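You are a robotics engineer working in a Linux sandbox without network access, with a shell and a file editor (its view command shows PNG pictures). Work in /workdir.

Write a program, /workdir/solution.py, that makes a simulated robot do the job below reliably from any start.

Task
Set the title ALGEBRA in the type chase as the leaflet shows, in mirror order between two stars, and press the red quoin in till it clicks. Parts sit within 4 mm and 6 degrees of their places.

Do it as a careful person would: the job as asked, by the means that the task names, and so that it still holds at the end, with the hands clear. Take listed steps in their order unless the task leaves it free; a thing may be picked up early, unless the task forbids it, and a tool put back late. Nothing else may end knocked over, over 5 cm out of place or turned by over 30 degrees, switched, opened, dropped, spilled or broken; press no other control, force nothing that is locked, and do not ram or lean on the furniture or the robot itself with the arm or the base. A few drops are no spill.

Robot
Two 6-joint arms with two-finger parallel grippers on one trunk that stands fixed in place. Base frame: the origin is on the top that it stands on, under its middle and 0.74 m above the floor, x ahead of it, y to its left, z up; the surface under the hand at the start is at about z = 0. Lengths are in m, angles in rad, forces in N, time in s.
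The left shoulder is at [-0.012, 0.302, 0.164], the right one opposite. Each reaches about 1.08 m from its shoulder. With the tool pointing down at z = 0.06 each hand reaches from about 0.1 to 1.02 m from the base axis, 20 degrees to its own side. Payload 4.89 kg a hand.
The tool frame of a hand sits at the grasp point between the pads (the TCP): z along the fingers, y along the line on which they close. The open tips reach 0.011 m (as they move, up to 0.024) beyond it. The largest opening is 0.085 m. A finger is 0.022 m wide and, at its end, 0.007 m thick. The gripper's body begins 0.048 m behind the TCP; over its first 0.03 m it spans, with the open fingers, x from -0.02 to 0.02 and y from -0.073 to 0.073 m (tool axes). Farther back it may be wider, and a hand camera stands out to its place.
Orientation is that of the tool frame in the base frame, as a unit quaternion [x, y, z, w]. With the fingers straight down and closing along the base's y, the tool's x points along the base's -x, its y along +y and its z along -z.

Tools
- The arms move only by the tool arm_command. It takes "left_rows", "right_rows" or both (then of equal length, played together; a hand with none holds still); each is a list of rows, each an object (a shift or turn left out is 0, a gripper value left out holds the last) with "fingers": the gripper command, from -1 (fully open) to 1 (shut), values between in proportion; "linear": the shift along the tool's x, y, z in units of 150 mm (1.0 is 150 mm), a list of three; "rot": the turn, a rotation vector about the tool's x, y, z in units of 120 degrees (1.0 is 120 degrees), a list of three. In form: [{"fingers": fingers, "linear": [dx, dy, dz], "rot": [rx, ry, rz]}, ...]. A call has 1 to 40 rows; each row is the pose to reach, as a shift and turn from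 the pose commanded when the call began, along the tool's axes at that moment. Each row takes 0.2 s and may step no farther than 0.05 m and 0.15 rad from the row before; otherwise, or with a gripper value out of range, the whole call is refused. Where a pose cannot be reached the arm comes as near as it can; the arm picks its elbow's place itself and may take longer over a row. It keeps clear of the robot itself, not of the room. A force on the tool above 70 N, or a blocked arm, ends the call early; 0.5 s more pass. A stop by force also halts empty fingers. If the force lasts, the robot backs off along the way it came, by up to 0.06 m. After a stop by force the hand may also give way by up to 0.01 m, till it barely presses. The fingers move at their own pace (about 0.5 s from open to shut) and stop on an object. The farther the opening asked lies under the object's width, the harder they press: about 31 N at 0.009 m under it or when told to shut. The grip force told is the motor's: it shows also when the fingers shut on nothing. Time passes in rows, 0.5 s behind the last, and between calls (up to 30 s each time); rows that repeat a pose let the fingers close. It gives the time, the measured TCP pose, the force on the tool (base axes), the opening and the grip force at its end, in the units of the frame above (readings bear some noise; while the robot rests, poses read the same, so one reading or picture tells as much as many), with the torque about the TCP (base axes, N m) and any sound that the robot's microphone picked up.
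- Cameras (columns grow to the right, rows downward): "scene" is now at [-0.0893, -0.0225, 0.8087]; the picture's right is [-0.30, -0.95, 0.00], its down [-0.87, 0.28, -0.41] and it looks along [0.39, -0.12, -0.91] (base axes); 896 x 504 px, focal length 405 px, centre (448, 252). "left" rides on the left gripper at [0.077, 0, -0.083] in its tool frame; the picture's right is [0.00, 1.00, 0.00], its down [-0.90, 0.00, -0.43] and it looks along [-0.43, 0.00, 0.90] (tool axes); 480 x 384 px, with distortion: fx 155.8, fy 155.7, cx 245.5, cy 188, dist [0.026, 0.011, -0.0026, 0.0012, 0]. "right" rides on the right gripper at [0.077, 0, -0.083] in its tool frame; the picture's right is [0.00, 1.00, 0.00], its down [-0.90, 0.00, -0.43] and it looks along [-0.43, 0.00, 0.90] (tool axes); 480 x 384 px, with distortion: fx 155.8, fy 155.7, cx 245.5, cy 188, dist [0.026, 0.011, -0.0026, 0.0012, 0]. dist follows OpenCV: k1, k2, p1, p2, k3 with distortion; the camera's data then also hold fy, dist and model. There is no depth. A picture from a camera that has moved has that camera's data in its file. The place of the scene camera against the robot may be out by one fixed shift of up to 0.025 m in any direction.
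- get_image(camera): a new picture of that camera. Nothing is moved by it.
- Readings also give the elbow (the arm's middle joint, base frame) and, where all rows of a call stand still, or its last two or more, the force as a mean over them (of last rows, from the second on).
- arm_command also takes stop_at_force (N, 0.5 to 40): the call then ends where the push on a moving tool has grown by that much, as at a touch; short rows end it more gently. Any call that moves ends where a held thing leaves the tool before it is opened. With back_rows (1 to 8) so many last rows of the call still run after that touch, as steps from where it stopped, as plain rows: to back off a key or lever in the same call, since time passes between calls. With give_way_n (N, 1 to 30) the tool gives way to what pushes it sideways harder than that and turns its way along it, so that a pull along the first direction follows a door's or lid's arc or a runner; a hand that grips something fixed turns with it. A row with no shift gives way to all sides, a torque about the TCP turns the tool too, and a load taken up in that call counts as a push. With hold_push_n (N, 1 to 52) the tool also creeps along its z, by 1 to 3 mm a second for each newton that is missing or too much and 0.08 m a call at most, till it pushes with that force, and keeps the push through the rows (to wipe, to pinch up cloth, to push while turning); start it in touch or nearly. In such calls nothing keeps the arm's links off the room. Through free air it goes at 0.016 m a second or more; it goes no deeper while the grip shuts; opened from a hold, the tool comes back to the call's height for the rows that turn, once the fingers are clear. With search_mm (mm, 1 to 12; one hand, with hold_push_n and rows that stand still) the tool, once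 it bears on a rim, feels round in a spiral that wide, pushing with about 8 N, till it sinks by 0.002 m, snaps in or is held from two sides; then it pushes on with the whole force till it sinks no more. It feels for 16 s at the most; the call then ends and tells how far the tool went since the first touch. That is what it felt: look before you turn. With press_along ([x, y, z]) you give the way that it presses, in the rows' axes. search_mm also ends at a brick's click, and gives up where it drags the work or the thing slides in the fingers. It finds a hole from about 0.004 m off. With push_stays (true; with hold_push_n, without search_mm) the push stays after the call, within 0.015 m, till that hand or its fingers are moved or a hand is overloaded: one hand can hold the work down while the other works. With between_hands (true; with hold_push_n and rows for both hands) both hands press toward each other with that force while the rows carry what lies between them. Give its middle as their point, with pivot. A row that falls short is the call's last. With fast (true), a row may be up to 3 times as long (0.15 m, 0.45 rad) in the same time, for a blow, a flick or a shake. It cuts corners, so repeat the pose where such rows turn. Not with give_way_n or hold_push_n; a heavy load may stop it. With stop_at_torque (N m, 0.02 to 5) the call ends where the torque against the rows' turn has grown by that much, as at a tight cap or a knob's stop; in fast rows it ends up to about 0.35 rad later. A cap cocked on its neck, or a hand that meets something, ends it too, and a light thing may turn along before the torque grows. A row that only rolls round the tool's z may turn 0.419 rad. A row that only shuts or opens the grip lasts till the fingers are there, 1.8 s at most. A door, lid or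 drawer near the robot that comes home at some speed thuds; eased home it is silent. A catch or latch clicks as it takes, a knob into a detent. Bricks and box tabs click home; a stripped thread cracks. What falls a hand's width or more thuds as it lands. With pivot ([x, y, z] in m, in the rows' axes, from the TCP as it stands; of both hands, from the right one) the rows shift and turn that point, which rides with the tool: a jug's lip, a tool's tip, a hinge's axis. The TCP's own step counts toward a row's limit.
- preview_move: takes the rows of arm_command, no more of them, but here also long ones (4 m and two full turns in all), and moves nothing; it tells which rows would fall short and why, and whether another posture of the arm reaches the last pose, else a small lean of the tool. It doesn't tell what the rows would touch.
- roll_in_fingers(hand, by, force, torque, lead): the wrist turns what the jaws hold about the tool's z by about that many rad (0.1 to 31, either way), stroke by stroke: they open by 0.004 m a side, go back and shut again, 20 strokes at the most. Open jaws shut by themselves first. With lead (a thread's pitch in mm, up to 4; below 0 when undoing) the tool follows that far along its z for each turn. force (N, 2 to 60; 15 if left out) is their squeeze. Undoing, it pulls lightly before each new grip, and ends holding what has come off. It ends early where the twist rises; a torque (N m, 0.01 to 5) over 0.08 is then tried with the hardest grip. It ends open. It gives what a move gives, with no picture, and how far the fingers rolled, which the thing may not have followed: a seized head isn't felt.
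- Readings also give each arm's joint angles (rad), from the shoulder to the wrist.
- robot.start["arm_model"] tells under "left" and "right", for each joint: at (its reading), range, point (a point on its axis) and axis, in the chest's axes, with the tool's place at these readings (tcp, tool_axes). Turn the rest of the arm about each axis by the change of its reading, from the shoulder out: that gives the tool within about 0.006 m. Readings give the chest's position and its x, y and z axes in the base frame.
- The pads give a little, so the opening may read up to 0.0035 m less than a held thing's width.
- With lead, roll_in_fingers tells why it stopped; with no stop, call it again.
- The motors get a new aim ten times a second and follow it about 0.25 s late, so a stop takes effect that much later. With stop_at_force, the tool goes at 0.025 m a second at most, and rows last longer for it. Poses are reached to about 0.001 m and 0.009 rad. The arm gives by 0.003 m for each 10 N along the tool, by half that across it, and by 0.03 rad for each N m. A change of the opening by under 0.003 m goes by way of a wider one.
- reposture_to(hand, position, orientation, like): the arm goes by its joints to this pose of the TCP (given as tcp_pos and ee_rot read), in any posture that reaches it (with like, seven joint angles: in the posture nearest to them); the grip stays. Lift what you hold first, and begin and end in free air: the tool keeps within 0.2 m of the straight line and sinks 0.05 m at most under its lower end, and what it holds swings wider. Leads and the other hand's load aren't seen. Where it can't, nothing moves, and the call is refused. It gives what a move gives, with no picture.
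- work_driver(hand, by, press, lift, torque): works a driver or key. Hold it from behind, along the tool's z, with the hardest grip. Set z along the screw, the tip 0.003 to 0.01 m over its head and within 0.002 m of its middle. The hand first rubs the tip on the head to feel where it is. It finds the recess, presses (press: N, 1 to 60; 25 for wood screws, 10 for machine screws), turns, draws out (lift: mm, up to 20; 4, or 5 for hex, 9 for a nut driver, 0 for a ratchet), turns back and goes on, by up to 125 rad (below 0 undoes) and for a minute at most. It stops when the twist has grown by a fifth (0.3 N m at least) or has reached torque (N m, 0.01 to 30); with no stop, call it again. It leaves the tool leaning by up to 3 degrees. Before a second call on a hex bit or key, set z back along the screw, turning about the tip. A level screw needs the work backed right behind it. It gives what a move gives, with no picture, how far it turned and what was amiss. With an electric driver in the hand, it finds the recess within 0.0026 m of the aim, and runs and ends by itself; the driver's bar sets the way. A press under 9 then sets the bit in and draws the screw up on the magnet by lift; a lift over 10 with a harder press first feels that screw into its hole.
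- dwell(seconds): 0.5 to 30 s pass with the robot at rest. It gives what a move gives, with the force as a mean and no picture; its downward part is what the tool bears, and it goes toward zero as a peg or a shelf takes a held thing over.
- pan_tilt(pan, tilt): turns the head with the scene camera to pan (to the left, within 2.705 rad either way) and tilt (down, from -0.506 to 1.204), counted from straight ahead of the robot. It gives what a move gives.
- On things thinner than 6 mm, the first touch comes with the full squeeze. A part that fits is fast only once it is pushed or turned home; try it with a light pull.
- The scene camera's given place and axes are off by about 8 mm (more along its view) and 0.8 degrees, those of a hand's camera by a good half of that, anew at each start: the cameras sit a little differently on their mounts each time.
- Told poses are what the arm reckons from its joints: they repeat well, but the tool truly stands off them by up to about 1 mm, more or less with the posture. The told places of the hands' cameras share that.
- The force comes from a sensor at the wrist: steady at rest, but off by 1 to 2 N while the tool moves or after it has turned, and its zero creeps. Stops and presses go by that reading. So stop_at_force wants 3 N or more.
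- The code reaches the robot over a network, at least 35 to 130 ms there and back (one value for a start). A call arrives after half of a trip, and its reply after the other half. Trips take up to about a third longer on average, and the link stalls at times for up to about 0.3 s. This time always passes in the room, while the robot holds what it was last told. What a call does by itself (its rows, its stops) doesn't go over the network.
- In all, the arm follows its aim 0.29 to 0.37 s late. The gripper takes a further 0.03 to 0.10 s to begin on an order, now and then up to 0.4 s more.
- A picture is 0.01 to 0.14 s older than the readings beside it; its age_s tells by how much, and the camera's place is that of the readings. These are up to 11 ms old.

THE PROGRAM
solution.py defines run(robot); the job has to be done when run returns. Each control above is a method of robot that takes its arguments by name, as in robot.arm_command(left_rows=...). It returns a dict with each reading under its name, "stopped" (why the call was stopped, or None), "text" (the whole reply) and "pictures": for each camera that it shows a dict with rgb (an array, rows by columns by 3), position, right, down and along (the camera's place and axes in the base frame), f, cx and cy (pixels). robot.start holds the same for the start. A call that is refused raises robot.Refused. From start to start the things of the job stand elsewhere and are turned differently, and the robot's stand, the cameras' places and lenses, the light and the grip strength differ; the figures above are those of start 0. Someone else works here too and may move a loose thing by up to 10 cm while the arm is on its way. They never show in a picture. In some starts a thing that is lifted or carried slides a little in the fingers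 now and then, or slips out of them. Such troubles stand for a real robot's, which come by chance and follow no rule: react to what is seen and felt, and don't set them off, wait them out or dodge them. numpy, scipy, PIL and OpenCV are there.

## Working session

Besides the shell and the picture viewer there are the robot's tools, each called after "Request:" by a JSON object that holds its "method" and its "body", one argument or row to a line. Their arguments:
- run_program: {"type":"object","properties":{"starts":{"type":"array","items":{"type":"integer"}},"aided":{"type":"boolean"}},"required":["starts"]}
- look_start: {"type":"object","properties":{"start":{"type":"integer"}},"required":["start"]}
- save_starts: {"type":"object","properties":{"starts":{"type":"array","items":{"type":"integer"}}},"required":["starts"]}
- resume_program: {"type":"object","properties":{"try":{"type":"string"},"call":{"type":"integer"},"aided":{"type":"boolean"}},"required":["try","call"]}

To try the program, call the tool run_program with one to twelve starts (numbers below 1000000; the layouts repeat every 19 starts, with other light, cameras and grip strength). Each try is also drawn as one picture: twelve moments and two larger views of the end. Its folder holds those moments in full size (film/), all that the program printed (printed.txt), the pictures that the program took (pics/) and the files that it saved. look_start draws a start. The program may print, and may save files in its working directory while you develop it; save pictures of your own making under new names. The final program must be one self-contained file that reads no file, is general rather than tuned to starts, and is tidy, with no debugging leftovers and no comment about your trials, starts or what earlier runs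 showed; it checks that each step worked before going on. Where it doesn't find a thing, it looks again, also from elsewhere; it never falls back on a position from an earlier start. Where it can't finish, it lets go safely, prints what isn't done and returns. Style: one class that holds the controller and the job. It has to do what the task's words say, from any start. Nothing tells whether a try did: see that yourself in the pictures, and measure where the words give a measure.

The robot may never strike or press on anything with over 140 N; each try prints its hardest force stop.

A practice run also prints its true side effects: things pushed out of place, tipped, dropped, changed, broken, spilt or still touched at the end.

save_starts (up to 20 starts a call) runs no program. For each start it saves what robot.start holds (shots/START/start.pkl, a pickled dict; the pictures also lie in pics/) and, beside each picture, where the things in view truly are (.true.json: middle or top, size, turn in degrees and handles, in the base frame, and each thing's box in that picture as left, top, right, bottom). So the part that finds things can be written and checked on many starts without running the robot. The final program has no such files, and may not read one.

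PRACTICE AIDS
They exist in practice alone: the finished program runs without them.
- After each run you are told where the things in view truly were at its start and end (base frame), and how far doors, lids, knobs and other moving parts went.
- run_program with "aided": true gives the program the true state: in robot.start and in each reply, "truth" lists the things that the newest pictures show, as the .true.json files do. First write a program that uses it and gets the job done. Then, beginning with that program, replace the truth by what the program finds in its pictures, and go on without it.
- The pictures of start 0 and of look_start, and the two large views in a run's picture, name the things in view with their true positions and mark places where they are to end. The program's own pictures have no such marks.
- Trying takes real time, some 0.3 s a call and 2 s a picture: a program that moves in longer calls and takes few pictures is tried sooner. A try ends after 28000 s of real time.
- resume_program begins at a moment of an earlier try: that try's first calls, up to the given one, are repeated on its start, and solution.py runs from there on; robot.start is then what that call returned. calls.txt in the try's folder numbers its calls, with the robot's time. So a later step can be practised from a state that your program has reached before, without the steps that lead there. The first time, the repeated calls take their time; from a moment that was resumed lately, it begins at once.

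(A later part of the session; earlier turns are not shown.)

View /workdir/runs/027_start8553/film.png

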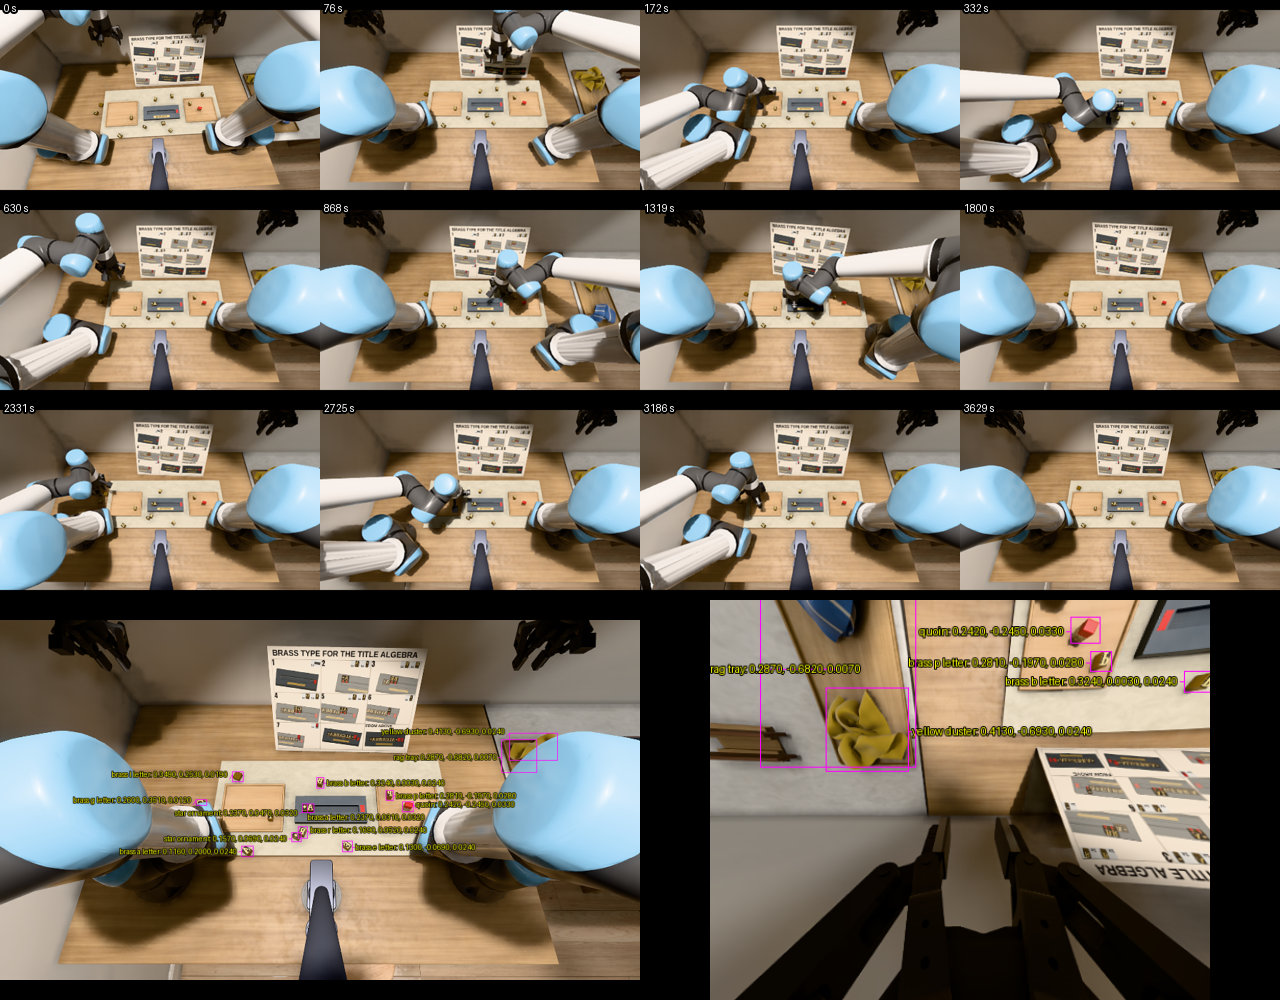

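View /workdir/runs/027_start26615/film.png

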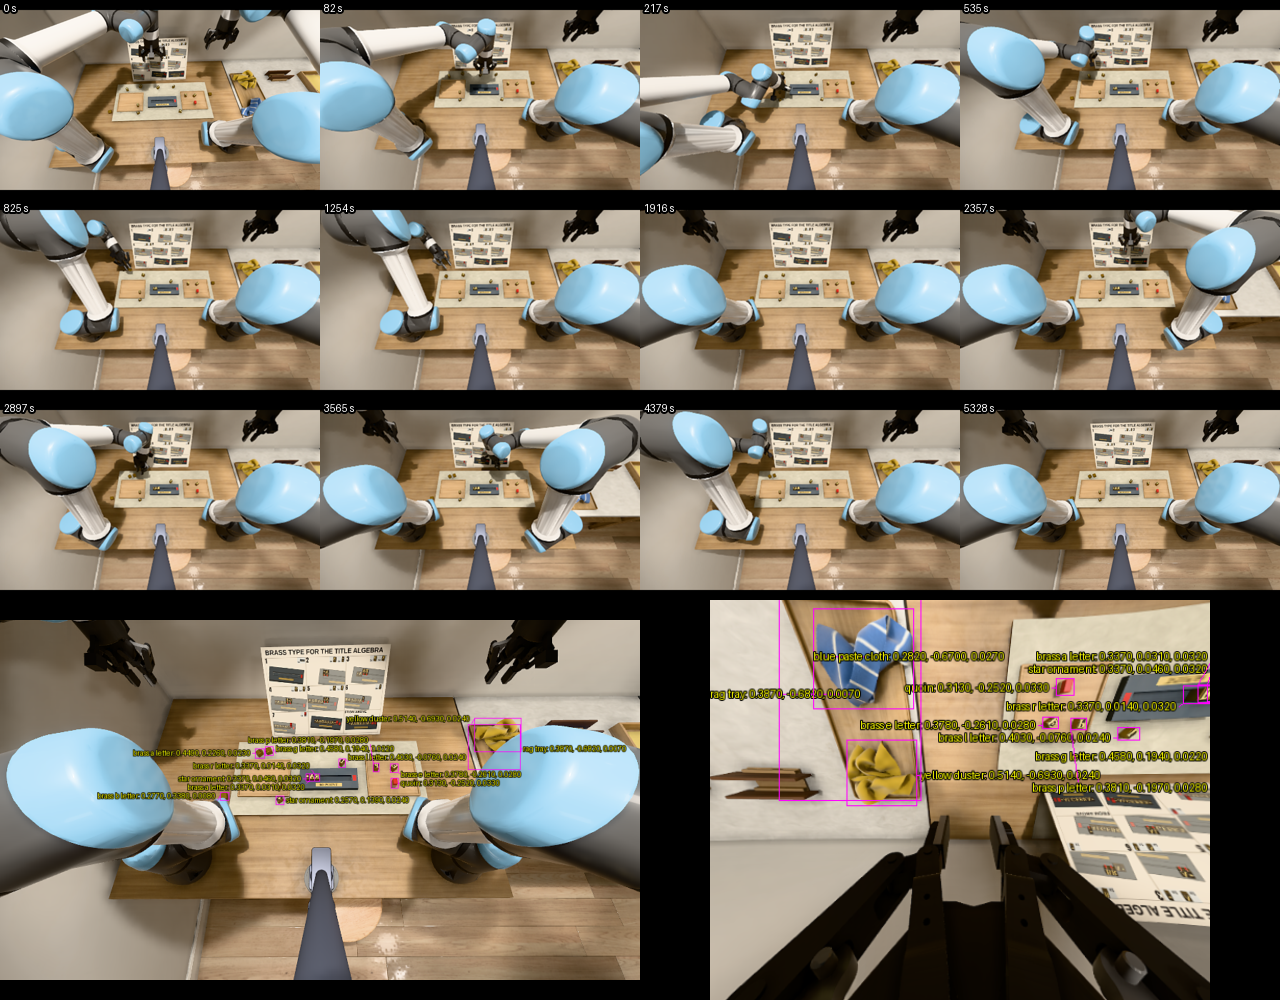

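```bash
cd /workdir && grep -n "^class Typesetter" core.py && sed -n '420,900p' core.py
```

```text
361:class Typesetter:
        inward = np.array([0, -SIDE[hand] * ARM_OFFSET, 0])
        arm = np.array([elbow, elbow + inward, (elbow + 2 * joint) / 3, joint, joint + inward])
        arm = arm @ yawed(bearing).T + np.r_[self.base[hand], SHOULDER_Z]
        tool = hand_spheres(OPEN)
        return np.vstack([arm, pose[0] + tool[:, :3] @ pose[1].T]), np.r_[70, 70, 45, 54, 54, tool[:, 3]]

    def is_cramped(self, hand, pose, margin):
        """Whether the arm is folded so far that the hand nears its shoulder or the elbow a wall."""
        points, radii = self.spheres(hand, pose)
        bearing = self.arm_plane(hand, self.posture(hand, pose))[0]
        x, y, z = ((points[3:] - np.r_[self.base[hand], SHOULDER_Z]) @ yawed(bearing)).T
        shoulder = np.linalg.norm([x, y + SIDE[hand] * np.clip(-SIDE[hand] * y, 0, 143), z], axis=0)
        column = np.linalg.norm([x, y, np.maximum(z - 23, 0)], axis=0)
        if (np.minimum(shoulder, column) - radii[3:]).min() < 81 + margin:
            return True
        if self.board is None:
            return False
        return not inside(to_frame(self.board, points[:2]), ROOM, -70 - margin).all()

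    def suits_arm(self, hand, pose):
        """Whether the arm can take this pose within its joints' ranges, clear of itself and the room."""
        posture = self.posture(hand, pose)
        other = self.base["right" if hand == "left" else "left"]
        if not (150 < self.arm_plane(hand, posture)[1] < 820 and abs(posture[5]) < 2.9
                and min(np.linalg.norm(point[:2] - other) for point in (pose[0], posture)) > 270):
            return False
        points, radii = (values[2:5] for values in self.spheres(hand, pose))
        return (inside(to_frame(self.board, np.vstack([points, posture[:3]])), ROOM, -65).all()
                and (points[:, 2] - radii > np.maximum(self.surface(points, radii), CLEAR_Z)).all()
                and not self.is_cramped(hand, pose, 10))

    def surface(self, points, margin=0):
        """The height of the table, board, trays, leaflet and chase within margin of the points."""
        z = np.zeros(points.shape[:-1])
        if self.board is not None:
            uv = to_frame(self.board, points)
            z = np.where(inside(uv, BOARD, margin), BOARD_Z, z)
            for tray in TRAYS:
                z = np.where(inside(uv, tray, margin), RIM_Z, z)
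                z = np.where(inside(uv, tray, -5 - margin), TRAY_Z, z)
            frame, outline = self.leaflet or (self.board, LEAFLET_ZONE)
            uv = to_frame(frame, points)
            slope = np.minimum(LEAFLET_SLOPE * (uv[..., 1] + margin - outline[2]), LEAFLET_Z)
            z = np.where(inside(uv, outline, margin), np.maximum(z, slope), z)
        if self.chase is not None:
            uv = to_frame(self.chase, points)
            z = np.where(inside(uv, CHASE, margin), np.maximum(z, CHASE_Z), z)
            z = np.where(inside(uv, SLOT, -margin), SLOT_Z, z)
        return z

    def skyline(self, points, margin, but=None):
        """Like surface, with the parts that stand on it."""
        z = self.surface(points, margin)
        for part in self.loose + self.seated:
            if part is not but:
                x, y = part.size[:2] / 2
                near = inside(to_frame(part.frame, points), (-x, x, -y, y), margin)
                z = np.where(near, np.maximum(z, top_of(part)[2]), z)
        return z

    def headroom(self, pose, gap, but=None, margin=MARGIN):
        """How far the hand could sink from this pose before it meets something."""
        spheres = hand_spheres(round(gap))
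        points, radii = pose[0] + spheres[:, :3] @ pose[1].T, spheres[:, 3]
        return (points[:, 2] - radii - self.skyline(points, radii + margin, but)).min()

    def lifted(self, pose):
        """The pose, raised till the arm, the hand and its load pass over everything."""
        points, radii = self.spheres(self.hand, pose)
        if self.load:
            corners = self.load.middle + CORNERS * self.load.part.size / 2 @ self.load.axes.T
            points, radii = np.vstack([points, pose[0] + corners @ pose[1].T]), np.r_[radii, np.zeros(8)]
        floor = np.maximum(self.surface(points, radii + 5), CLEAR_Z)
        return pose[0] + max(0, (floor + radii - points[:, 2]).max()) * UP, pose[1]

    def cleared(self, pose, margin):
        """The lifted pose, moved out from the arm's base as far as is needed."""
        pose = self.lifted(pose)
        for _ in range(25):
            if not self.is_cramped(self.hand, pose, margin):
                break
            pose = pose[0] + 8 * heading(self.arm_plane(self.hand, self.posture(self.hand, pose))[0]), pose[1]
        return self.lifted(pose)

    # ---- Moving

    def between(self, start, end, step, turn):
        """Poses after start up to end; the hand turns the way round that the wrist can follow."""
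        a, b = (self.posture(self.hand, pose) for pose in (start, end))
        count = 1 + int(np.linalg.norm((b - a)[3:]))
        while True:
            poses = [self.pose_of(self.hand, posture) for posture in np.linspace(a, b, count + 1)]
            excess = max(max(np.linalg.norm(p[0] - q[0]) / step, np.linalg.norm(p[1] - q[1]) / 1.41 / turn)
                         for p, q in zip(poses, poses[1:]))
            if excess <= 1:
                return poses[1:]
            count = int(count * excess) + 1

    def way_to(self, goal):
        """Up, across without folding the arm too far, and down to the goal."""
        start = self.pose()
        first, last = self.cleared(start, 8), self.cleared(goal, 8)
        way = [first] * 2 if np.linalg.norm(first[0] - start[0]) > 5 else []
        way += [self.cleared(pose, 25) for pose in self.between(first, last, 85, 0.36)[:-1]] + [last]
        return way + [last, goal] * bool(np.linalg.norm(last[0] - goal[0]) > 0)

    @staticmethod
    def rows(start, poses):
        """Rows that lead from start through as many of the poses as one call can take."""
        rows = []
        for position, axes in poses[:40]:
            turn = Rotation.from_matrix(start[1].T @ axes).as_rotvec()
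            if np.linalg.norm(turn) > 2.75:
                break
            rows.append({"linear": list((position - start[0]) @ start[1] / 150),
                         "rot": list(turn / np.radians(120))})
        return rows

    def command(self, rows, **options):
        """Play the rows. False if the hand was stopped or fell short."""
        self.state = self.robot.arm_command(**{self.hand + "_rows": rows}, **options)
        text = self.state["text"]
        if "snap" in text and self.unset() == QUOIN:
            self.seated.append(self.as_seated(QUOIN))
        if self.load and (self.gap() < self.load.width / 2 or "left the tool" in text):
            self.note("LOST", self.load.part.kind, self.pose()[0], self.gap())
            self.last_held, self.load = self.load_middle()[:2], None
            self.drops += 1
        if not options and (self.state["stopped"] or "out of reach" in text):  #dev
            self.note("STOPPED", (self.state["stopped"] or text[max(0,text.find('out of reach')-40):])[:150])
        return not self.state["stopped"] and "out of reach" not in text

    def follow(self, way, gap=None, step=48, **options):
        """Move through the poses. False if the hand was stopped or fell short."""
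        poses = [self.pose()]
        for goal in way:
            poses += self.between(poses[-1], goal, step, 0.13)
        poses += poses[-1:] * 2
        while len(poses) > 1:
            rows = self.rows(poses[0], poses[1:])
            if gap is not None:
                rows[0]["fingers"] = 1 - 2 * gap / 85
            if not self.command(rows, **options):
                return False
            poses = poses[len(rows):]
        return True

    def set_fingers(self, gap):
        self.command([{"fingers": 1 - 2 * gap / 85}])

    def rise(self, by):
        position, axes = self.pose()
        return self.follow([(position + by * UP, axes)], step=20)

    def withdraw(self):
        """Lift the hand a little and draw it back along its fingers."""
        position, axes = self.pose()
        raised = (position + 8 * UP, axes)
        self.follow([raised, backed(raised, 36)], step=18)

    def lower(self, pose, force):
        """Move gently towards the pose till something is touched. True if nothing was."""
        return self.follow([pose], step=5, stop_at_force=force)

    def travel(self, goal):
        return self.follow(self.way_to(goal), gap=None if self.load else OPEN)

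    def can_reach(self, first, *then):
        rows = self.rows(self.pose(), self.way_to(first) + list(then))
        text = self.robot.preview_move(**{self.hand + "_rows": rows})["text"]
        if "short" in text:  #dev
            self.note("preview", self.hand, self.posture(self.hand, first), text[:130])
        return "short" not in text

    def park(self):
        goal = (np.array([450, 450 * SIDE[self.hand], 350]), DOWN)
        return self.travel(goal) or (self.rise(60) and self.travel(goal))

    def use(self, hand):
        if hand != self.hand:
            self.park()
            self.hand = hand

    def hands_for(self, y):
        """Both hands, the better one for work this far to the left first."""
        return sorted(SIDE, key=lambda hand: -SIDE[hand] * y - 100 * (hand == self.hand))

    # ---- Seeing

    def look(self, camera=None):
        """A white-balanced view from the working hand's camera, or from the one named."""
        camera = camera or self.hand
        picture = self.robot.get_image(camera=camera)["pictures"][camera]
        rgb = picture["rgb"].astype(np.float32)
        white = self.white.get(camera, np.percentile(rgb, 90, axis=(0, 1)))
        view = SimpleNamespace(
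            rgb=rgb * np.float32(200 / white), white=white, position=1000 * np.array(picture["position"]),
            axes=np.array([picture["right"], picture["down"], picture["along"]]),
            focal=np.array([picture["f"], picture.get("fy", picture["f"])]),
            centre=np.array([picture["cx"], picture["cy"]]), distortion=picture.get("dist", [0] * 5),
            tool=self.pose(camera) if camera in SIDE else None,
            gap=0 if self.load else self.gap(), reach=TIP + 24 * bool(self.load))
        return remounted(view, self.mount.get(camera, np.zeros(6)))

    def look_at(self, target, bearings, out=60, up=125, aside=0.9):
        """A view of the target from one of the bearings, or None if no hand can get there.

        Aside is the tangent of the angle by which the target may lie to the side in the picture.
        """
        leans = [np.zeros(3)] + [lean * heading(k * np.pi / 4) for lean in (0.35, 0.7) for k in range(8)]
        tools = [(rotation(lean) @ yawed(k * np.pi / 8) @ DOWN, np.linalg.norm(lean))
                 for lean in leans for k in range(16)]
        options = []
        for bearing, (tool, lean) in product(bearings, tools):
            offset = out * heading(bearing) + up * UP
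            x, y, z = -offset @ tool
            if -0.25 * z < -x < 0.45 * z and abs(y) < aside * z:
                options += [((target + scale * offset - tool @ CAMERA, tool), 200 * lean + 900 * scale)
                            for scale in (1, 1.25, 1.55)]
        for hand in self.hands_for(target[1]):
            position, axes = self.pose(hand)
            options.sort(key=lambda o: o[1] + np.linalg.norm(o[0][0] - position) / 2
                         + 30 * np.linalg.norm(o[0][1] - axes))
            poses = (pose for pose, _ in options if self.hand_is_high(pose) and self.suits_arm(hand, pose))
            for pose in islice(poses, 10):
                self.use(hand)
                if self.can_reach(pose) and self.travel(pose):
                    return self.look()
        return None

    def hand_is_high(self, pose):
        """Whether the open hand is clear of the leaflet and of any part, known or not."""
        tips = pose[0][2] + TIP * pose[1][2, 2] - abs(pose[1][2, :2]) @ (FINGER_WIDTH / 2, OPEN / 2 + 7)
        return tips > CLEAR_Z and self.headroom(pose, OPEN) > 10

    def read_face(self, views, origin, plane, reach, kinds=GLYPHS, period=None):
        """The face that best fits the plane near the origin: its score, kind, middle and turn.

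        With a period, only turns near its multiples are tried.
        """
        shades = [shade(view) for view in views]
        counts, side = (np.ones(2) * reach / FACE_STEP).astype(int), 2 * FACE_HALF + 1
        patch = grid(*[np.arange(-count - FACE_HALF, count + FACE_HALF + 1) * FACE_STEP for count in counts])
        shifts = patch[FACE_HALF:-FACE_HALF, FACE_HALF:-FACE_HALF].reshape(-1, 2)
        windows = []
        for view, image in zip(views, shades):
            values = sample(image, project(view, origin + patch @ plane)).astype(np.float32)
            windows.append(sliding_window_view(values - values.mean(), (side, side)).reshape(-1, side * side))
        turns = np.flatnonzero(abs(wrap(FACE_TURNS, period or 0.1)) < 0.22)
        guesses = []
        for kind in kinds:
            face, area = self.faces[kind], self.faces[kind].masks.sum(0)
            scores = sum(w @ face.turned / np.sqrt(abs(w * w @ face.masks - (w @ face.masks) ** 2 / area)
                                                   + 0.003 * area) for w in windows)
            for turn in turns[np.argsort(-scores.max(0)[turns])[:4]]:
                at = scores[:, turn].argmax()
                guesses.append((scores[at, turn], kind, (*shifts[at], FACE_TURNS[turn])))

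        def fit(kind, guess):
            face, play = self.faces[kind], np.array([1.5, 1.5, 0.2])

            def errors(frame):
                points = origin + to_world(frame, face.xy, 0)[:, :2] @ plane
                return np.concatenate([
                    without_shading(sample(image, project(view, points)), face.basis, 0.07) - face.fine
                    for view, image in zip(views, shades)])

            result = least_squares(errors, guess, bounds=(guess - play, guess + play), x_scale=play,
                                   ftol=1e-3, max_nfev=12)
            score = 1 + result.fun @ np.tile(face.fine, len(views)) / len(views)
            return SimpleNamespace(score=score, kind=kind, frame=result.x, turn=result.x[2],
                                   middle=origin + result.x[:2] @ plane)

        fits = [fit(kind, guess) for _, kind, guess in sorted(guesses, reverse=True)[:12]]
        best = max(fits, key=lambda found: found.score)
        if best.kind == STAR and period is None:
            fits += [fit(STAR, best.frame + [0, 0, eighth * np.pi / 4]) for eighth in (1, 2, 3)]
        return max(fits, key=lambda found: found.score)

    def match_chase(self, view, around, reach, turns, step):
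        return match_plan(lambda xy: sample(view.rgb[..., 0], project(view, at_height(xy, CHASE_Z))),
                          [(CHASE, -1), (LABEL, 0)], (124, 62), around, reach, turns, step)

    def find_chase(self):
        """Find the chase roughly with the head camera; for now the board is taken to lie round it."""
        self.park()
        for pan in (0, 0.3, -0.3):
            self.state = self.robot.pan_tilt(pan=pan, tilt=1.15)
            score, frame = self.match_chase(self.look("scene"), (300, 0), 240,
                                            np.radians(np.arange(-180, 1, 3)), 2)
            self.note("find chase", score, frame)
            if score > 0.5:
                self.chase, self.board = frame, np.r_[to_world(frame, (0, 20), 0)[:2], frame[2]]
                return True
        return False

    def fit_chase(self, views, edges, free_mount):
        """Fit the chase's frame, and the camera's mount too if asked, to its edges in the views."""
        start = np.r_[self.chase, np.zeros(9)]
        scale = np.r_[1, 1, 0.005, 1, 1, 1, 1, 1, 1, 0.005, 0.005, 0.005]
        weight = np.r_[0.02, 0.02, 0.2, 1, 1, 1, np.full(6, 0.01 if free_mount else 100)]
        x = start
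        for reach in (4, 2.5, 1.5):
            edges = edges or [chase_edges(remounted(view, x[6:]), x[:3], reach) for view in views]

            def errors(x):
                misses = [edge_errors(remounted(view, x[6:]), found, x[:3], x[3:6])
                          for view, found in zip(views, edges)]
                return np.concatenate(misses + [(x - start) / scale * weight])

            result = least_squares(errors, x, x_scale=scale, loss="cauchy", f_scale=reach / 6)
            x, edges = result.x, None
        return x, int((abs(result.fun[:-12]) < 0.4).sum()), len(result.fun) - 12

    def calibrate(self):
        """Find how the working hand's camera sits on its mount, from views all round the chase."""
        side, views = SIDE[self.hand], []
        self.mount[self.hand] = np.zeros(6)
        stations = [(0, 40, 170, 0, 0), (0, 65, 90, 0, 0), (60 * side, 60, 95, -0.7 * side, 0.35),
                    (35, 0, 90, -np.pi / 2, 0), (-35, 0, 90, -np.pi / 2, 0), (0, 30, 95, 0, -0.45),
                    (-35, 0, 90, np.pi / 2, 0), (35, 0, 90, np.pi / 2, 0)]
        for u, v, z, yaw, tilt in stations:
            pose = (to_world(self.chase, (u, v), z),
                    yawed(self.chase[2] + np.pi / 2 + yaw) @ pitched(tilt) @ DOWN)
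            if self.suits_arm(self.hand, pose) and self.travel(self.lifted(pose)):
                views.append(self.look())
        if len(views) < 5:
            return False
        turns = self.chase[2] + np.radians(np.arange(-4, 5))
        frames = [self.match_chase(view, self.chase, 40, turns, 1)[1] for view in views]
        self.chase = np.median(frames, 0)
        x, good, count = self.fit_chase(views, [chase_edges(*pair, 4) for pair in zip(views, frames)], True)
        self.note("calibrate", self.hand, x[:3], x[6:9], good, count)
        if good < max(200, 0.7 * count):
            return False
        self.chase, self.mount[self.hand] = x[:3], x[6:]
        self.white[self.hand] = np.median([view.white for view in views], 0)
        return True

    def track_chase(self, view):
        """Correct the chase's frame from one close view. False if it is no longer there."""
        x, good, count = self.fit_chase([view], None, False)
        self.note("track", self.hand, (x[:3] - self.chase) * [1, 1, 57.3], x[3:6], good, count)
        if good < max(6, 0.5 * count):
            return False
        self.move_chase(x[:3])
        return True

    def move_chase(self, frame):
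        for part in self.seated:
            part.frame = np.r_[to_world(frame, to_frame(self.chase, part.frame), 0)[:2], frame[2]]
        self.chase = frame

    def overview(self):
        """Views of the whole work area from above."""
        shift, views = (0, 25, -25)[self.setbacks % 3], []
        for hand in self.hands_for(0):
            self.use(hand)
            for u, v in ((50, 165), (150, 0), (250, 60), (340, 175)):
                position = to_world(self.board, (-SIDE[hand] * (u + shift), v - shift), 200)
                for tilt in (0, 0.3, 0.55):
                    pose = self.lifted((position, pitched(tilt) @ DOWN))
                    if self.suits_arm(hand, pose) and self.can_reach(pose) and self.travel(pose):
                        views.append(self.look())
                        break
        return views

    def behind_leaflet(self, view, points):
        """Which points the leaflet hides from the view."""
        if self.leaflet is None:
            return np.zeros(points.shape[:-1], bool)
        frame, outline = self.leaflet
        eye, uv = to_frame(frame, view.position), to_frame(frame, points)
        over, under = view.position[2] - LEAFLET_SLOPE * eye[1], LEAFLET_SLOPE * uv[..., 1]
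        crossing = eye[0] + (uv[..., 0] - eye[0]) * over / np.maximum(over + under, 1)
        return (uv[..., 1] > outline[2]) & (abs(crossing) < outline[1] + 10)

    def fused(self, views, points, measure):
        """The median over the views of what measure makes of their pictures of these points."""
        layers = []
        for view in views:
            rgb = sample_colours(view.rgb, project(view, points))
            good = binary_erosion(visible(view, points), iterations=4) & ~self.behind_leaflet(view, points)
            good &= np.linalg.norm(points - view.position, axis=-1) < 420
            layers.append(np.ma.array(measure(rgb), mask=~good))
        return np.ma.median(np.ma.array(layers), 0).filled(0).astype(np.float32)

    def mosaic(self, views, z, measure):
        """A picture from above of the plane at this height, as a function of x and y."""
        xy = grid(np.arange(-100, 700, 2.0), np.arange(-600, 600, 2.0))
        image = self.fused(views, at_height(xy, z), measure)
        image[image == 0] = np.median(image)
        return lambda points: sample(image, (points - xy[0, 0])[..., ::-1] / 2)

    def find_board(self, views):
        picture = self.mosaic(views, BOARD_Z, paleness)
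        score, frame = match_plan(picture, [(BOARD, 1)] + [(tray, 0) for tray in TRAYS], (360, 162),
                                  self.board, 120, self.board[2] + np.radians(np.arange(-6, 6.1, 0.25)), 1.5)
        self.note("board", score, frame)
        if score > 0.5:
            self.board = frame
        return score > 0.5

    def find_leaflet(self, views):
        """Find the leaflet's foot; till then the hands keep out of the whole zone where it may stand."""
        score, frame = match_plan(self.mosaic(views, 0, paleness), [((-210, 210, 0, 16), 1)], (250, 15),
                                  to_world(self.board, (0, 185), 0), 100,
                                  self.board[2] + np.radians(np.arange(-6, 6.1, 0.5)), 2)
        self.note("leaflet", score, to_frame(self.board, frame))
        if score > 0.6 and inside(to_frame(self.board, frame), LEAFLET_ZONE):
            self.leaflet = (frame, LEAFLET)

    def refind_chase(self, views):
        """Follow the chase if it has been moved."""
        picture = self.mosaic(views, CHASE_Z, lambda rgb: rgb[..., 0])
        score, frame = match_plan(picture, [(CHASE, -1), (LABEL, 0)], (124, 62), self.chase, 120,
                                  self.chase[2] + np.radians(np.arange(-45, 46)), 1.5)
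        self.note("refind", score, (frame - self.chase) * [1, 1, 57.3])
        if score > 0.5 and np.linalg.norm((frame - self.chase) * [1, 1, 100]) > 3:
            self.move_chase(frame)

    def traces(self, views):
        """Places, and how clearly something small, yellow, red or patterned stands out at each."""
        disc = cv2.getStructuringElement(cv2.MORPH_ELLIPSE, (21, 21))

        def bumps(image):
            return cv2.morphologyEx(blur(image, 0.7), cv2.MORPH_TOPHAT, disc)

        def salience(rgb):
            r, g, b = np.moveaxis(np.log(rgb + 40), -1, 0)
            yellow = bumps(rgb[..., 1] - rgb[..., 2]) / (blur(rgb[..., 1], 5) + 60) + bumps(g - b) / 2
            return blur(yellow + bumps(r - g) + 0.3 * bumps(-b) + 2 * abs(g - blur(g, 1.5)), 2)

        uv = grid(np.arange(-520, 520, 2.0), np.arange(-270, 290, 2.0))
        points = to_world(self.board, uv, 20)
        clarity = self.fused(views, points, salience)
        clarity -= np.maximum(*[cv2.morphologyEx(clarity, cv2.MORPH_OPEN, np.ones(line))
                                for line in ((1, 29), (29, 1))]) * 0.8
        clarity = blur(clarity, 1.5) * inside(uv, WORK_AREA)
        for marks in (LABEL, RED_MARK, (SLOT[0], self.line_end(), *SLOT[2:])):
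            masked = inside(to_frame(self.chase, points), marks, 9)
            clarity[masked] = np.minimum(clarity[masked], 0.22 + clarity[masked] / 20)
        for base in self.base.values():
            clarity *= np.linalg.norm(points[..., :2] - base, axis=-1) > 100
        return points[..., :2], clarity

    def supports(self, xy):
        """The heights on which something near xy may rest."""
        points = xy + grid((-8, 0, 8), (-8, 0, 8))
        heights = set(self.surface(points).ravel()) & {0, BOARD_Z, TRAY_Z, SLOT_Z, CHASE_Z}
        if SLOT_Z in heights:
            heights.add(CHASE_Z)
        return list(heights) or [0]

    def is_askew(self, part):
        """Whether the part is a sort that has fallen into the free stretch of the slot or leans on a rim."""
        if part.kind == QUOIN or len(self.unset()) < 2:
            return False
        u, v = to_frame(self.chase, part.frame)
        return self.line_end() + 3 < u < SLOT[1] - 4 and (3 < abs(v) < 13 if part.upright else abs(v) < 8)

    def is_new(self, part):
        """Whether the part takes up room that nothing known does; an askew one overlaps the rims."""
        if any(np.linalg.norm(middle_of(part) - middle_of(other)) < 9 for other in self.loose):
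            return False
        within = 0.35 * part.size * list(product((-1, 0, 1), repeat=3))
        points = middle_of(part) + within @ yawed(part.frame[2]).T
        return (points[:, 2] < self.skyline(points, 0)).mean() < (0.5 if self.is_askew(part) else 0.3)

    def may_be_illusion(self, part):
        """Whether the part lies by the chase's label, its red mark or the line, which resemble parts."""
        on_chase = part.base < LINE_Z and inside(to_frame(self.chase, part.frame), CHASE, 5)
        return on_chase and not self.is_askew(part)

    def identify(self, views, xy, bases):
        """The new part that the views show near xy on one of the heights, or None."""
        faces = [(self.read_face(views, np.r_[xy, z + SORT_HEIGHT], level(0), 13), z) for z in bases]
        face, z = max(faces, key=lambda pair: pair[0].score)
        self.note("face", xy, face.kind, face.score, face.middle, np.degrees(face.turn))
        sort = make_part(face.kind, np.r_[face.middle[:2], face.turn], upright_size(face.kind), z)
        if face.score > 0.76 and self.is_new(sort):
```

```bash
cd /workdir && sed -n '900,1250p' core.py
```

```text
        if face.score > 0.76 and self.is_new(sort):
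            return sort
        fits = [fit_box(views, xy, FALLEN_SHAPES, z, 10) for z in bases]
        if all(part.kind != QUOIN for part in self.loose + self.seated):
            fits += [fit_box(views, xy, QUOIN_SHAPES, z, 14) for z in bases]
        self.note("boxes", *[f"{s.mean():.2f} {p.size.astype(int)}@{p.base:.0f}{'?' * int(self.may_be_illusion(p))}{'x' * (not self.is_new(p))}" for s, p in fits])
        best, least = None, 0.56 - 0.012 * min(self.setbacks, 8)
        for scores, part in fits:
            score = scores.mean() - 0.14 * self.may_be_illusion(part)
            if score > least and self.is_new(part):
                best, least = part, score
        return best

    def inspect(self, xy, bases=None):
        """Look closely at a place from two sides and list the part that is there."""
        bases = bases or self.supports(xy)
        target = np.r_[xy, max(bases) + 15]
        bearings, views = np.arange(8) * np.pi / 4 + 0.3 * self.setbacks, []
        for _ in range(2):
            view = self.look_at(target, bearings)
            if view:
                views.append(view)
                x, y, _ = view.position - target
                bearings = bearings[abs(wrap(bearings - np.arctan2(y, x))) > 1.3]
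        part = self.identify(views, xy, bases) if views else None
        if part:
            part.views = views
            self.loose.append(part)
            if part.upright and part.kind in SPARES and not self.drops:
                self.homes.setdefault(part.kind, deepcopy(part))
        return part

    def forget(self, part):
        self.loose = [other for other in self.loose if other is not part]

    def look_at_line(self):
        middle = to_world(self.chase, ((SLOT[0] + self.line_end()) / 2, 0), LINE_Z)
        return self.look_at(middle, self.chase[2] + np.array([-0.5, 0.5]) * np.pi, 45, aside=0.08)

    def search_line(self):
        """Look for a part that lies on the line and hides some of its faces."""
        view = self.look_at_line()
        hidden = [part for part in self.seated if view and shows_face(part) and self.read_face(
            [view], top_of(part), level(part.frame[2]), 3, part.kind, 2 * np.pi).score < 0.6]
        self.note("line", [part.kind for part in hidden])
        while hidden:
            xy = np.mean([part.frame[:2] for part in hidden if distance(part, hidden[0].frame[:2]) < 25], 0)
            self.inspect(xy, [LINE_Z, CHASE_Z])
            hidden = [part for part in hidden if distance(part, xy) > 30]

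    def survey(self, views, afresh=False):
        """Bring the list of loose parts up to date; while one is missing, faint traces are followed too."""
        places, clarity = self.traces(views)

        def nearness(xy, reach):
            return np.exp(-(np.linalg.norm(places - xy, axis=-1) / reach) ** 4)

        def complete():
            return not afresh and len(self.loose + self.seated) >= len(LINE + SPARES)

        self.loose = [part for part in self.loose
                      if not afresh and (clarity * nearness(part.frame[:2], 12)).max() > 0.2]
        if self.last_held is not None and not complete():
            self.inspect(self.last_held)
        if self.seated and not complete():
            self.search_line()
        for xy in self.blanks:
            clarity *= 1 - 0.4 * nearness(xy, 24)
        for part in self.loose:
            clarity *= 1 - nearness(part.frame[:2], 24)
        misses, bias = 0, 1 if self.last_held is None else 1 + 0.6 * nearness(self.last_held, 120)
        while misses < 4 + 2 * min(self.setbacks, 8) and not (clarity.max() < 0.5 and complete()):
            xy = places.reshape(-1, 2)[(clarity * bias).argmax()]
            self.note("trace", xy, clarity.max())
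            part = self.inspect(xy)
            clarity *= 1 - nearness(part.frame[:2] if part else xy, 24)
            if not part:
                self.blanks.append(xy)
                misses += 1

    def find_nick(self, star):
        """Turn the star's frame so that its nick is on the -y side, as on the letters."""
        for _ in range(2):
            for side in (-1, 1):
                view = self.look_at(top_of(star), [star.frame[2] + side * np.pi / 2], 85, 115)
                if view is None:
                    continue
                star.views.append(view)
                face = self.read_face([view], top_of(star), level(star.frame[2]), 5, STAR, np.pi)
                across, along = heading(star.frame[2] + side * np.pi / 2), heading(star.frame[2])
                wall = grid(np.arange(4, 14, 0.5), np.linspace(-4, 4, 9)) @ np.array([-UP, along])
                profile = sample(shade(view), project(view, face.middle + across * BODY / 2 + wall)).mean(1)
                dip = (np.minimum(profile[:-12], profile[12:]) - profile[6:-6]).max()
                self.note("nick", side, face.score, dip)
                if face.score > 0.55 and dip > 0.1:
                    star.frame[2] += np.pi * (side > 0)
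                    star.faced = True
                    return True
            face = self.read_face(star.views, top_of(star), level(0), 5, STAR)
            if face.score < 0.6:
                break
            star.frame = np.r_[face.middle[:2], face.turn]
        return False

    def find_face(self, part):
        """Look at a lying sort's sides for its face. False if that may be on a side out of sight.

        The sort's x is turned to the face, or else to such a side.
        """
        hidden = []
        for quarter in (0, 2, 1, 3):
            bearing = part.frame[2] + quarter * np.pi / 2
            view = self.look_at(middle_of(part), [bearing], 105, 115)
            if view is None:
                hidden.append(quarter)
                continue
            part.views.append(view)
            plane = np.array([heading(bearing + np.pi / 2), UP])
            face = self.read_face([view], middle_of(part) + heading(bearing) * SORT_HEIGHT / 2, plane, 5,
                                  period=np.pi / 2)
            self.note("side", np.degrees(bearing), face.kind, face.score, face.frame)
            if face.score > 0.68:
                sizes = [(SORT_HEIGHT, BODY, WIDTH[face.kind]), (SORT_HEIGHT, WIDTH[face.kind], BODY)]
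                part.size = np.array(sizes[bool(abs(np.cos(face.turn)) > 0.7)])
                part.kind, part.faced, part.frame[2] = face.kind, True, bearing
                self.refit(part, part.views)
                return True
        if hidden:
            part.frame[2] += hidden[0] * np.pi / 2
            part.size[:2] = np.roll(part.size[:2], hidden[0])
        return not hidden

    def refit(self, part, views, reach=5, likeness=0.52):
        """Correct a part's frame from the views. False if the last of them does not show it there."""
        if shows_face(part):
            face = self.read_face(views[-1:], top_of(part), level(part.frame[2]), reach, part.kind, 2 * np.pi)
            found, frame = face.score > likeness, np.r_[face.middle[:2], part.frame[2] + face.turn]
            scores = face.score  #dev
        else:
            scores, box = fit_box(views[-4:], part.frame[:2], [(*part.size, part.head)], part.base, 4)
            found, frame = scores.mean() > 0.4 and scores[-1] > 0.25, box.frame
        change = np.r_[frame[:2] - part.frame[:2], wrap(frame[2] - part.frame[2], np.pi / 2)]
        self.note("refit", part.kind, scores, change * [1, 1, 57.3])
        if not found or np.linalg.norm(change[:2]) > 7 or abs(change[2]) > 0.4:
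            return False
        part.frame += change
        return True

    # ---- Handling

    def grasp(self, part, turn, lean, shift, spare, depth=GRIP_DEPTH):
        """The tool's pose, the opening and the part's width for a grip near its top; turn is in quarters."""
        angle = turn * np.pi / 2
        tool = yawed(part.frame[2] + angle) @ pitched(lean) @ DOWN
        tips = top_of(part) + shift * heading(part.frame[2] + angle % np.pi)
        tips[2] = max(tips[2] - depth, part.base + 2.5 + FINGER_WIDTH / 2 * abs(np.sin(lean)))
        width = part.size @ abs(heading(angle + np.pi / 2))
        return (tips - TIP * tool[:, 2], tool), width + 2 * spare, width

    def pose_fits(self, hand, pose, gap, but=None, margin=MARGIN):
        """Whether there is room to move in along the fingers to this pose, and out again."""
        return all(self.headroom(each, gap, but, margin) > 0.6 * margin and self.suits_arm(hand, each)
                   for each in (pose, backed(pose, HOVER)))

    def grasp_fits(self, hand, part, grip, margin=MARGIN):
        """Whether there is room for the grip, and the closing fingers catch nothing but the part."""
        pose, gap, width = self.grasp(part, *grip)
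        return self.headroom(pose, width, part, margin) > 0 and self.pose_fits(hand, pose, gap, part, margin)

    def choose_grip(self, part, grips, margin=MARGIN):
        """The first of the grips that a hand can take, with that hand put to work."""
        for hand in self.hands_for(part.frame[1]):
            tried = set()
            for grip in grips:
                if len(tried) < 12 and grip[:2] not in tried and self.grasp_fits(hand, part, grip, margin):
                    tried.add(grip[:2])
                    self.use(hand)
                    pose = self.grasp(part, *grip)[0]
                    if self.can_reach(backed(pose, HOVER), pose):
                        return grip
        return None

    def pick(self, part, grip):
        """Look at the part once more, take it and lift it."""
        self.note("PICK", self.hand, part.kind, part.frame, tuple(round(float(g), 2) for g in grip))
        if self.travel(backed(self.grasp(part, *grip)[0], HOVER)):
            self.forget(part)
            self.last_held = part.frame[:2].copy()
            if self.refit(part, part.views + [self.look()]) and self.take(part, grip):
                self.withdraw()
                return self.load is not None
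        self.blanks.append(part.frame[:2].copy())
        return False

    def take(self, part, grip):
        """Close the hand on the part. If that fails, the hand is drawn back."""
        pose, gap, width = self.grasp(part, *grip)
        if self.headroom(pose, gap, margin=-1) < -1:
            self.note("no room")
            return False
        if self.follow([backed(pose, 20)], gap=gap):
            self.lower(pose, 8)
        if np.linalg.norm(self.pose()[0] - pose[0]) < 3:
            self.set_fingers(SHUT)
            position, axes = self.pose()
            self.note("gripped", self.gap(), width, position - pose[0])
            if self.gap() > WIDTH[STAR] - 3.5:
                middle = (middle_of(part) - position) @ axes * [1, 0, 1]
                self.load = SimpleNamespace(part=part, middle=middle, width=self.gap(),
                                            axes=pose[1].T @ yawed(part.frame[2]))
                return True
            self.set_fingers(gap)
        self.note("no grip", self.pose()[0] - pose[0], self.state["stopped"])
        self.withdraw()
        return False

    def carrying(self, middle, axes):
        """The tool's pose that gives the load this middle and these axes."""
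        tool = axes @ self.load.axes.T
        return middle - tool @ self.load.middle, tool

    def load_middle(self):
        position, axes = self.pose()
        return position + axes @ self.load.middle

    def release(self):
        if self.load:
            gap, self.load = self.load.width + 10, None
            self.set_fingers(gap)
        self.withdraw()

    def free_spots(self):
        """Level, roomy places on the board that both cameras can circle, nearest first."""
        uv = grid(np.arange(-280, 281, 20), np.arange(-120, 111, 10)).reshape(-1, 2)
        points = to_world(self.board, uv, 0)
        points[:, 2] = self.surface(points)
        good = (self.surface(points, 24) == points[:, 2]) & (points[:, 2] <= TRAY_Z)
        good &= self.skyline(points, 38) <= RIM_Z
        for base in self.base.values():
            good &= np.linalg.norm(points[:, :2] - base, axis=1) > 310
        return sorted(points[good], key=lambda point: np.linalg.norm(point - self.pose()[0]))

    def can_stand_up(self, part, spot, yaw):
        """Whether the part could be stood up if it lay at the spot, with about this yaw."""
        placed = [make_part(None, (*spot[:2], yaw + off), part.size, spot[2]) for off in (-0.2, 0.2)]
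        return all(any(self.grasp_fits(hand, each, grip) for hand in SIDE for grip in UPENDING_GRIPS[:3])
                   for each in placed)

    def resting_poses(self, upend=False):
        """Free spots with poses that set the load down there, on its former base or with its x up.

        What stays lying should be easy to stand up.
        """
        part = self.load.part
        turn, height = (pitched(-np.pi / 2), part.size[0]) if upend else (np.eye(3), part.size[2])
        spots = [spot for spot in self.free_spots() if distance(part, spot[:2]) > 25]
        for choosy, spot in product((not upend and not part.upright, False), spots[::3][:12]):
            poses = {yaw: self.carrying(spot + height / 2 * UP, yawed(yaw) @ turn)
                     for yaw in np.arange(16) * np.pi / 8}
            yaws = sorted(poses, key=lambda yaw: abs(self.posture(self.hand, poses[yaw])[5]))
            yaws = (yaw for yaw in yaws if self.pose_fits(self.hand, poses[yaw], self.load.width + 10)
                    and (not choosy or self.can_stand_up(part, spot, yaw)))
            yield from ((spot, poses[yaw]) for yaw in islice(yaws, 3))

    def put_down(self, choices):
        """Set the load down at the first of the spots that can be reached, and look at it.

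        If it touches early at two spots, they are not blocked: the load hangs lower than was thought.
        """
        blocked = None
        for spot, (position, axes) in choices:
            above = (position + 14 * UP, axes)
            if spot is blocked or not self.can_reach(above, (position, axes)):
                continue
            self.note("put down", spot)
            if self.travel(self.lifted(above)) and self.load:
                self.lower((position - 10 * UP, axes), 4)
            if not self.load:
                break
            self.note("put at", self.pose()[0] - position)
            if np.linalg.norm(self.pose()[0] - position) < (11.5 if blocked is None else 30):
                self.release()
                return self.inspect(spot[:2]) is not None
            blocked = spot
        return False

    def all_grips(self, part):
        """Grips square to the part, across its corners or square to the board, the plainest first."""
        def awkwardness(grip):
            turn, lean, shift, spare, depth = grip
            return (10 * abs(lean) + abs(shift) - spare - 1.5 * depth + 12 * bool(turn % 1)
                    + 2 * self.setbacks * self.random.random())

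        turns = np.r_[np.arange(8) / 2, np.arange(4) + (self.board[2] - part.frame[2]) / (np.pi / 2) % 1]
        return sorted(product(turns, (0, 0.3, -0.3, 0.6, -0.6, 0.8, -0.8, 1.0), range(-9, 10, 3), (7, 4),
                              (GRIP_DEPTH, 6, 3.5)), key=awkwardness)

    def move_aside(self, part):
        """Bring a part, or else one that hems it in, to a place where it is easy to see and to grip."""
        others = [other for other in self.loose if other is not part and distance(other, part.frame[:2]) < 50]
        plain = [(each, 500, MARGIN) for each in [part] + others if each.kind not in self.homes]
        awkward = [(each, None, MARGIN) for each in [part] + others]
        for each, count, margin in plain + awkward + [(part, None, 0)]:
            grip = self.choose_grip(each, self.all_grips(each)[:count], margin)
            if grip:
                return self.pick(each, grip) and self.put_down(self.resting_poses())
        self.forget(part)
        self.blanks.append(part.frame[:2])
        return False

    def fish_out(self, part):
        """Lift an askew sort out of the slot by its side edges, clear of the line, and put it down."""
        u = max(to_frame(self.chase, part.frame)[0] + 3, self.line_end() + FINGER_WIDTH / 2 + 1)
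        diagonal = np.hypot(BODY, SORT_HEIGHT)
        self.forget(part)
        self.last_held = part.frame[:2]
        on_edge = make_part(None, self.slot_frame(u), (15, diagonal, diagonal), SLOT_Z)
        depth = top_of(on_edge)[2] - CHASE_Z - 0.3
        grip = self.choose_grip(on_edge, [(turn, 0, 0, 7, depth) for turn in (2, 0)], 0)
        self.note("PICK fish", self.hand, u - self.line_end(), grip)
        if grip and self.travel(backed(self.grasp(on_edge, *grip)[0], HOVER)):
            self.track_chase(self.look())
            on_edge.frame = self.slot_frame(u)
            if self.take(on_edge, grip):
                self.withdraw()
        return self.load is not None and self.put_down(self.resting_poses())

    def stand_up(self, part):
        """Give a lying part a quarter turn towards standing: gripped leaning one way, set down the other."""
        if not part.faced:
            if not self.find_face(part):
                return self.move_aside(part)
            if part.kind:
                return True
        grip = self.choose_grip(part, UPENDING_GRIPS)
        if grip is None:
            return self.move_aside(part)
        return self.pick(part, grip) and self.put_down(self.resting_poses(upend=True))

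    # ---- Setting the line

    def in_slot(self, u, v, foot):
        """The tool's pose that holds the load over or in the slot, its foot at that height."""
        return self.carrying(to_world(self.chase, (u, v), foot + self.load.part.size[2] / 2),
                             yawed(self.chase[2]))

    def foot(self):
        return self.load_middle()[2] - self.load.part.size[2] / 2

    def sits_in_hand(self, view):
        """Whether the load still is about where it was gripped."""
```

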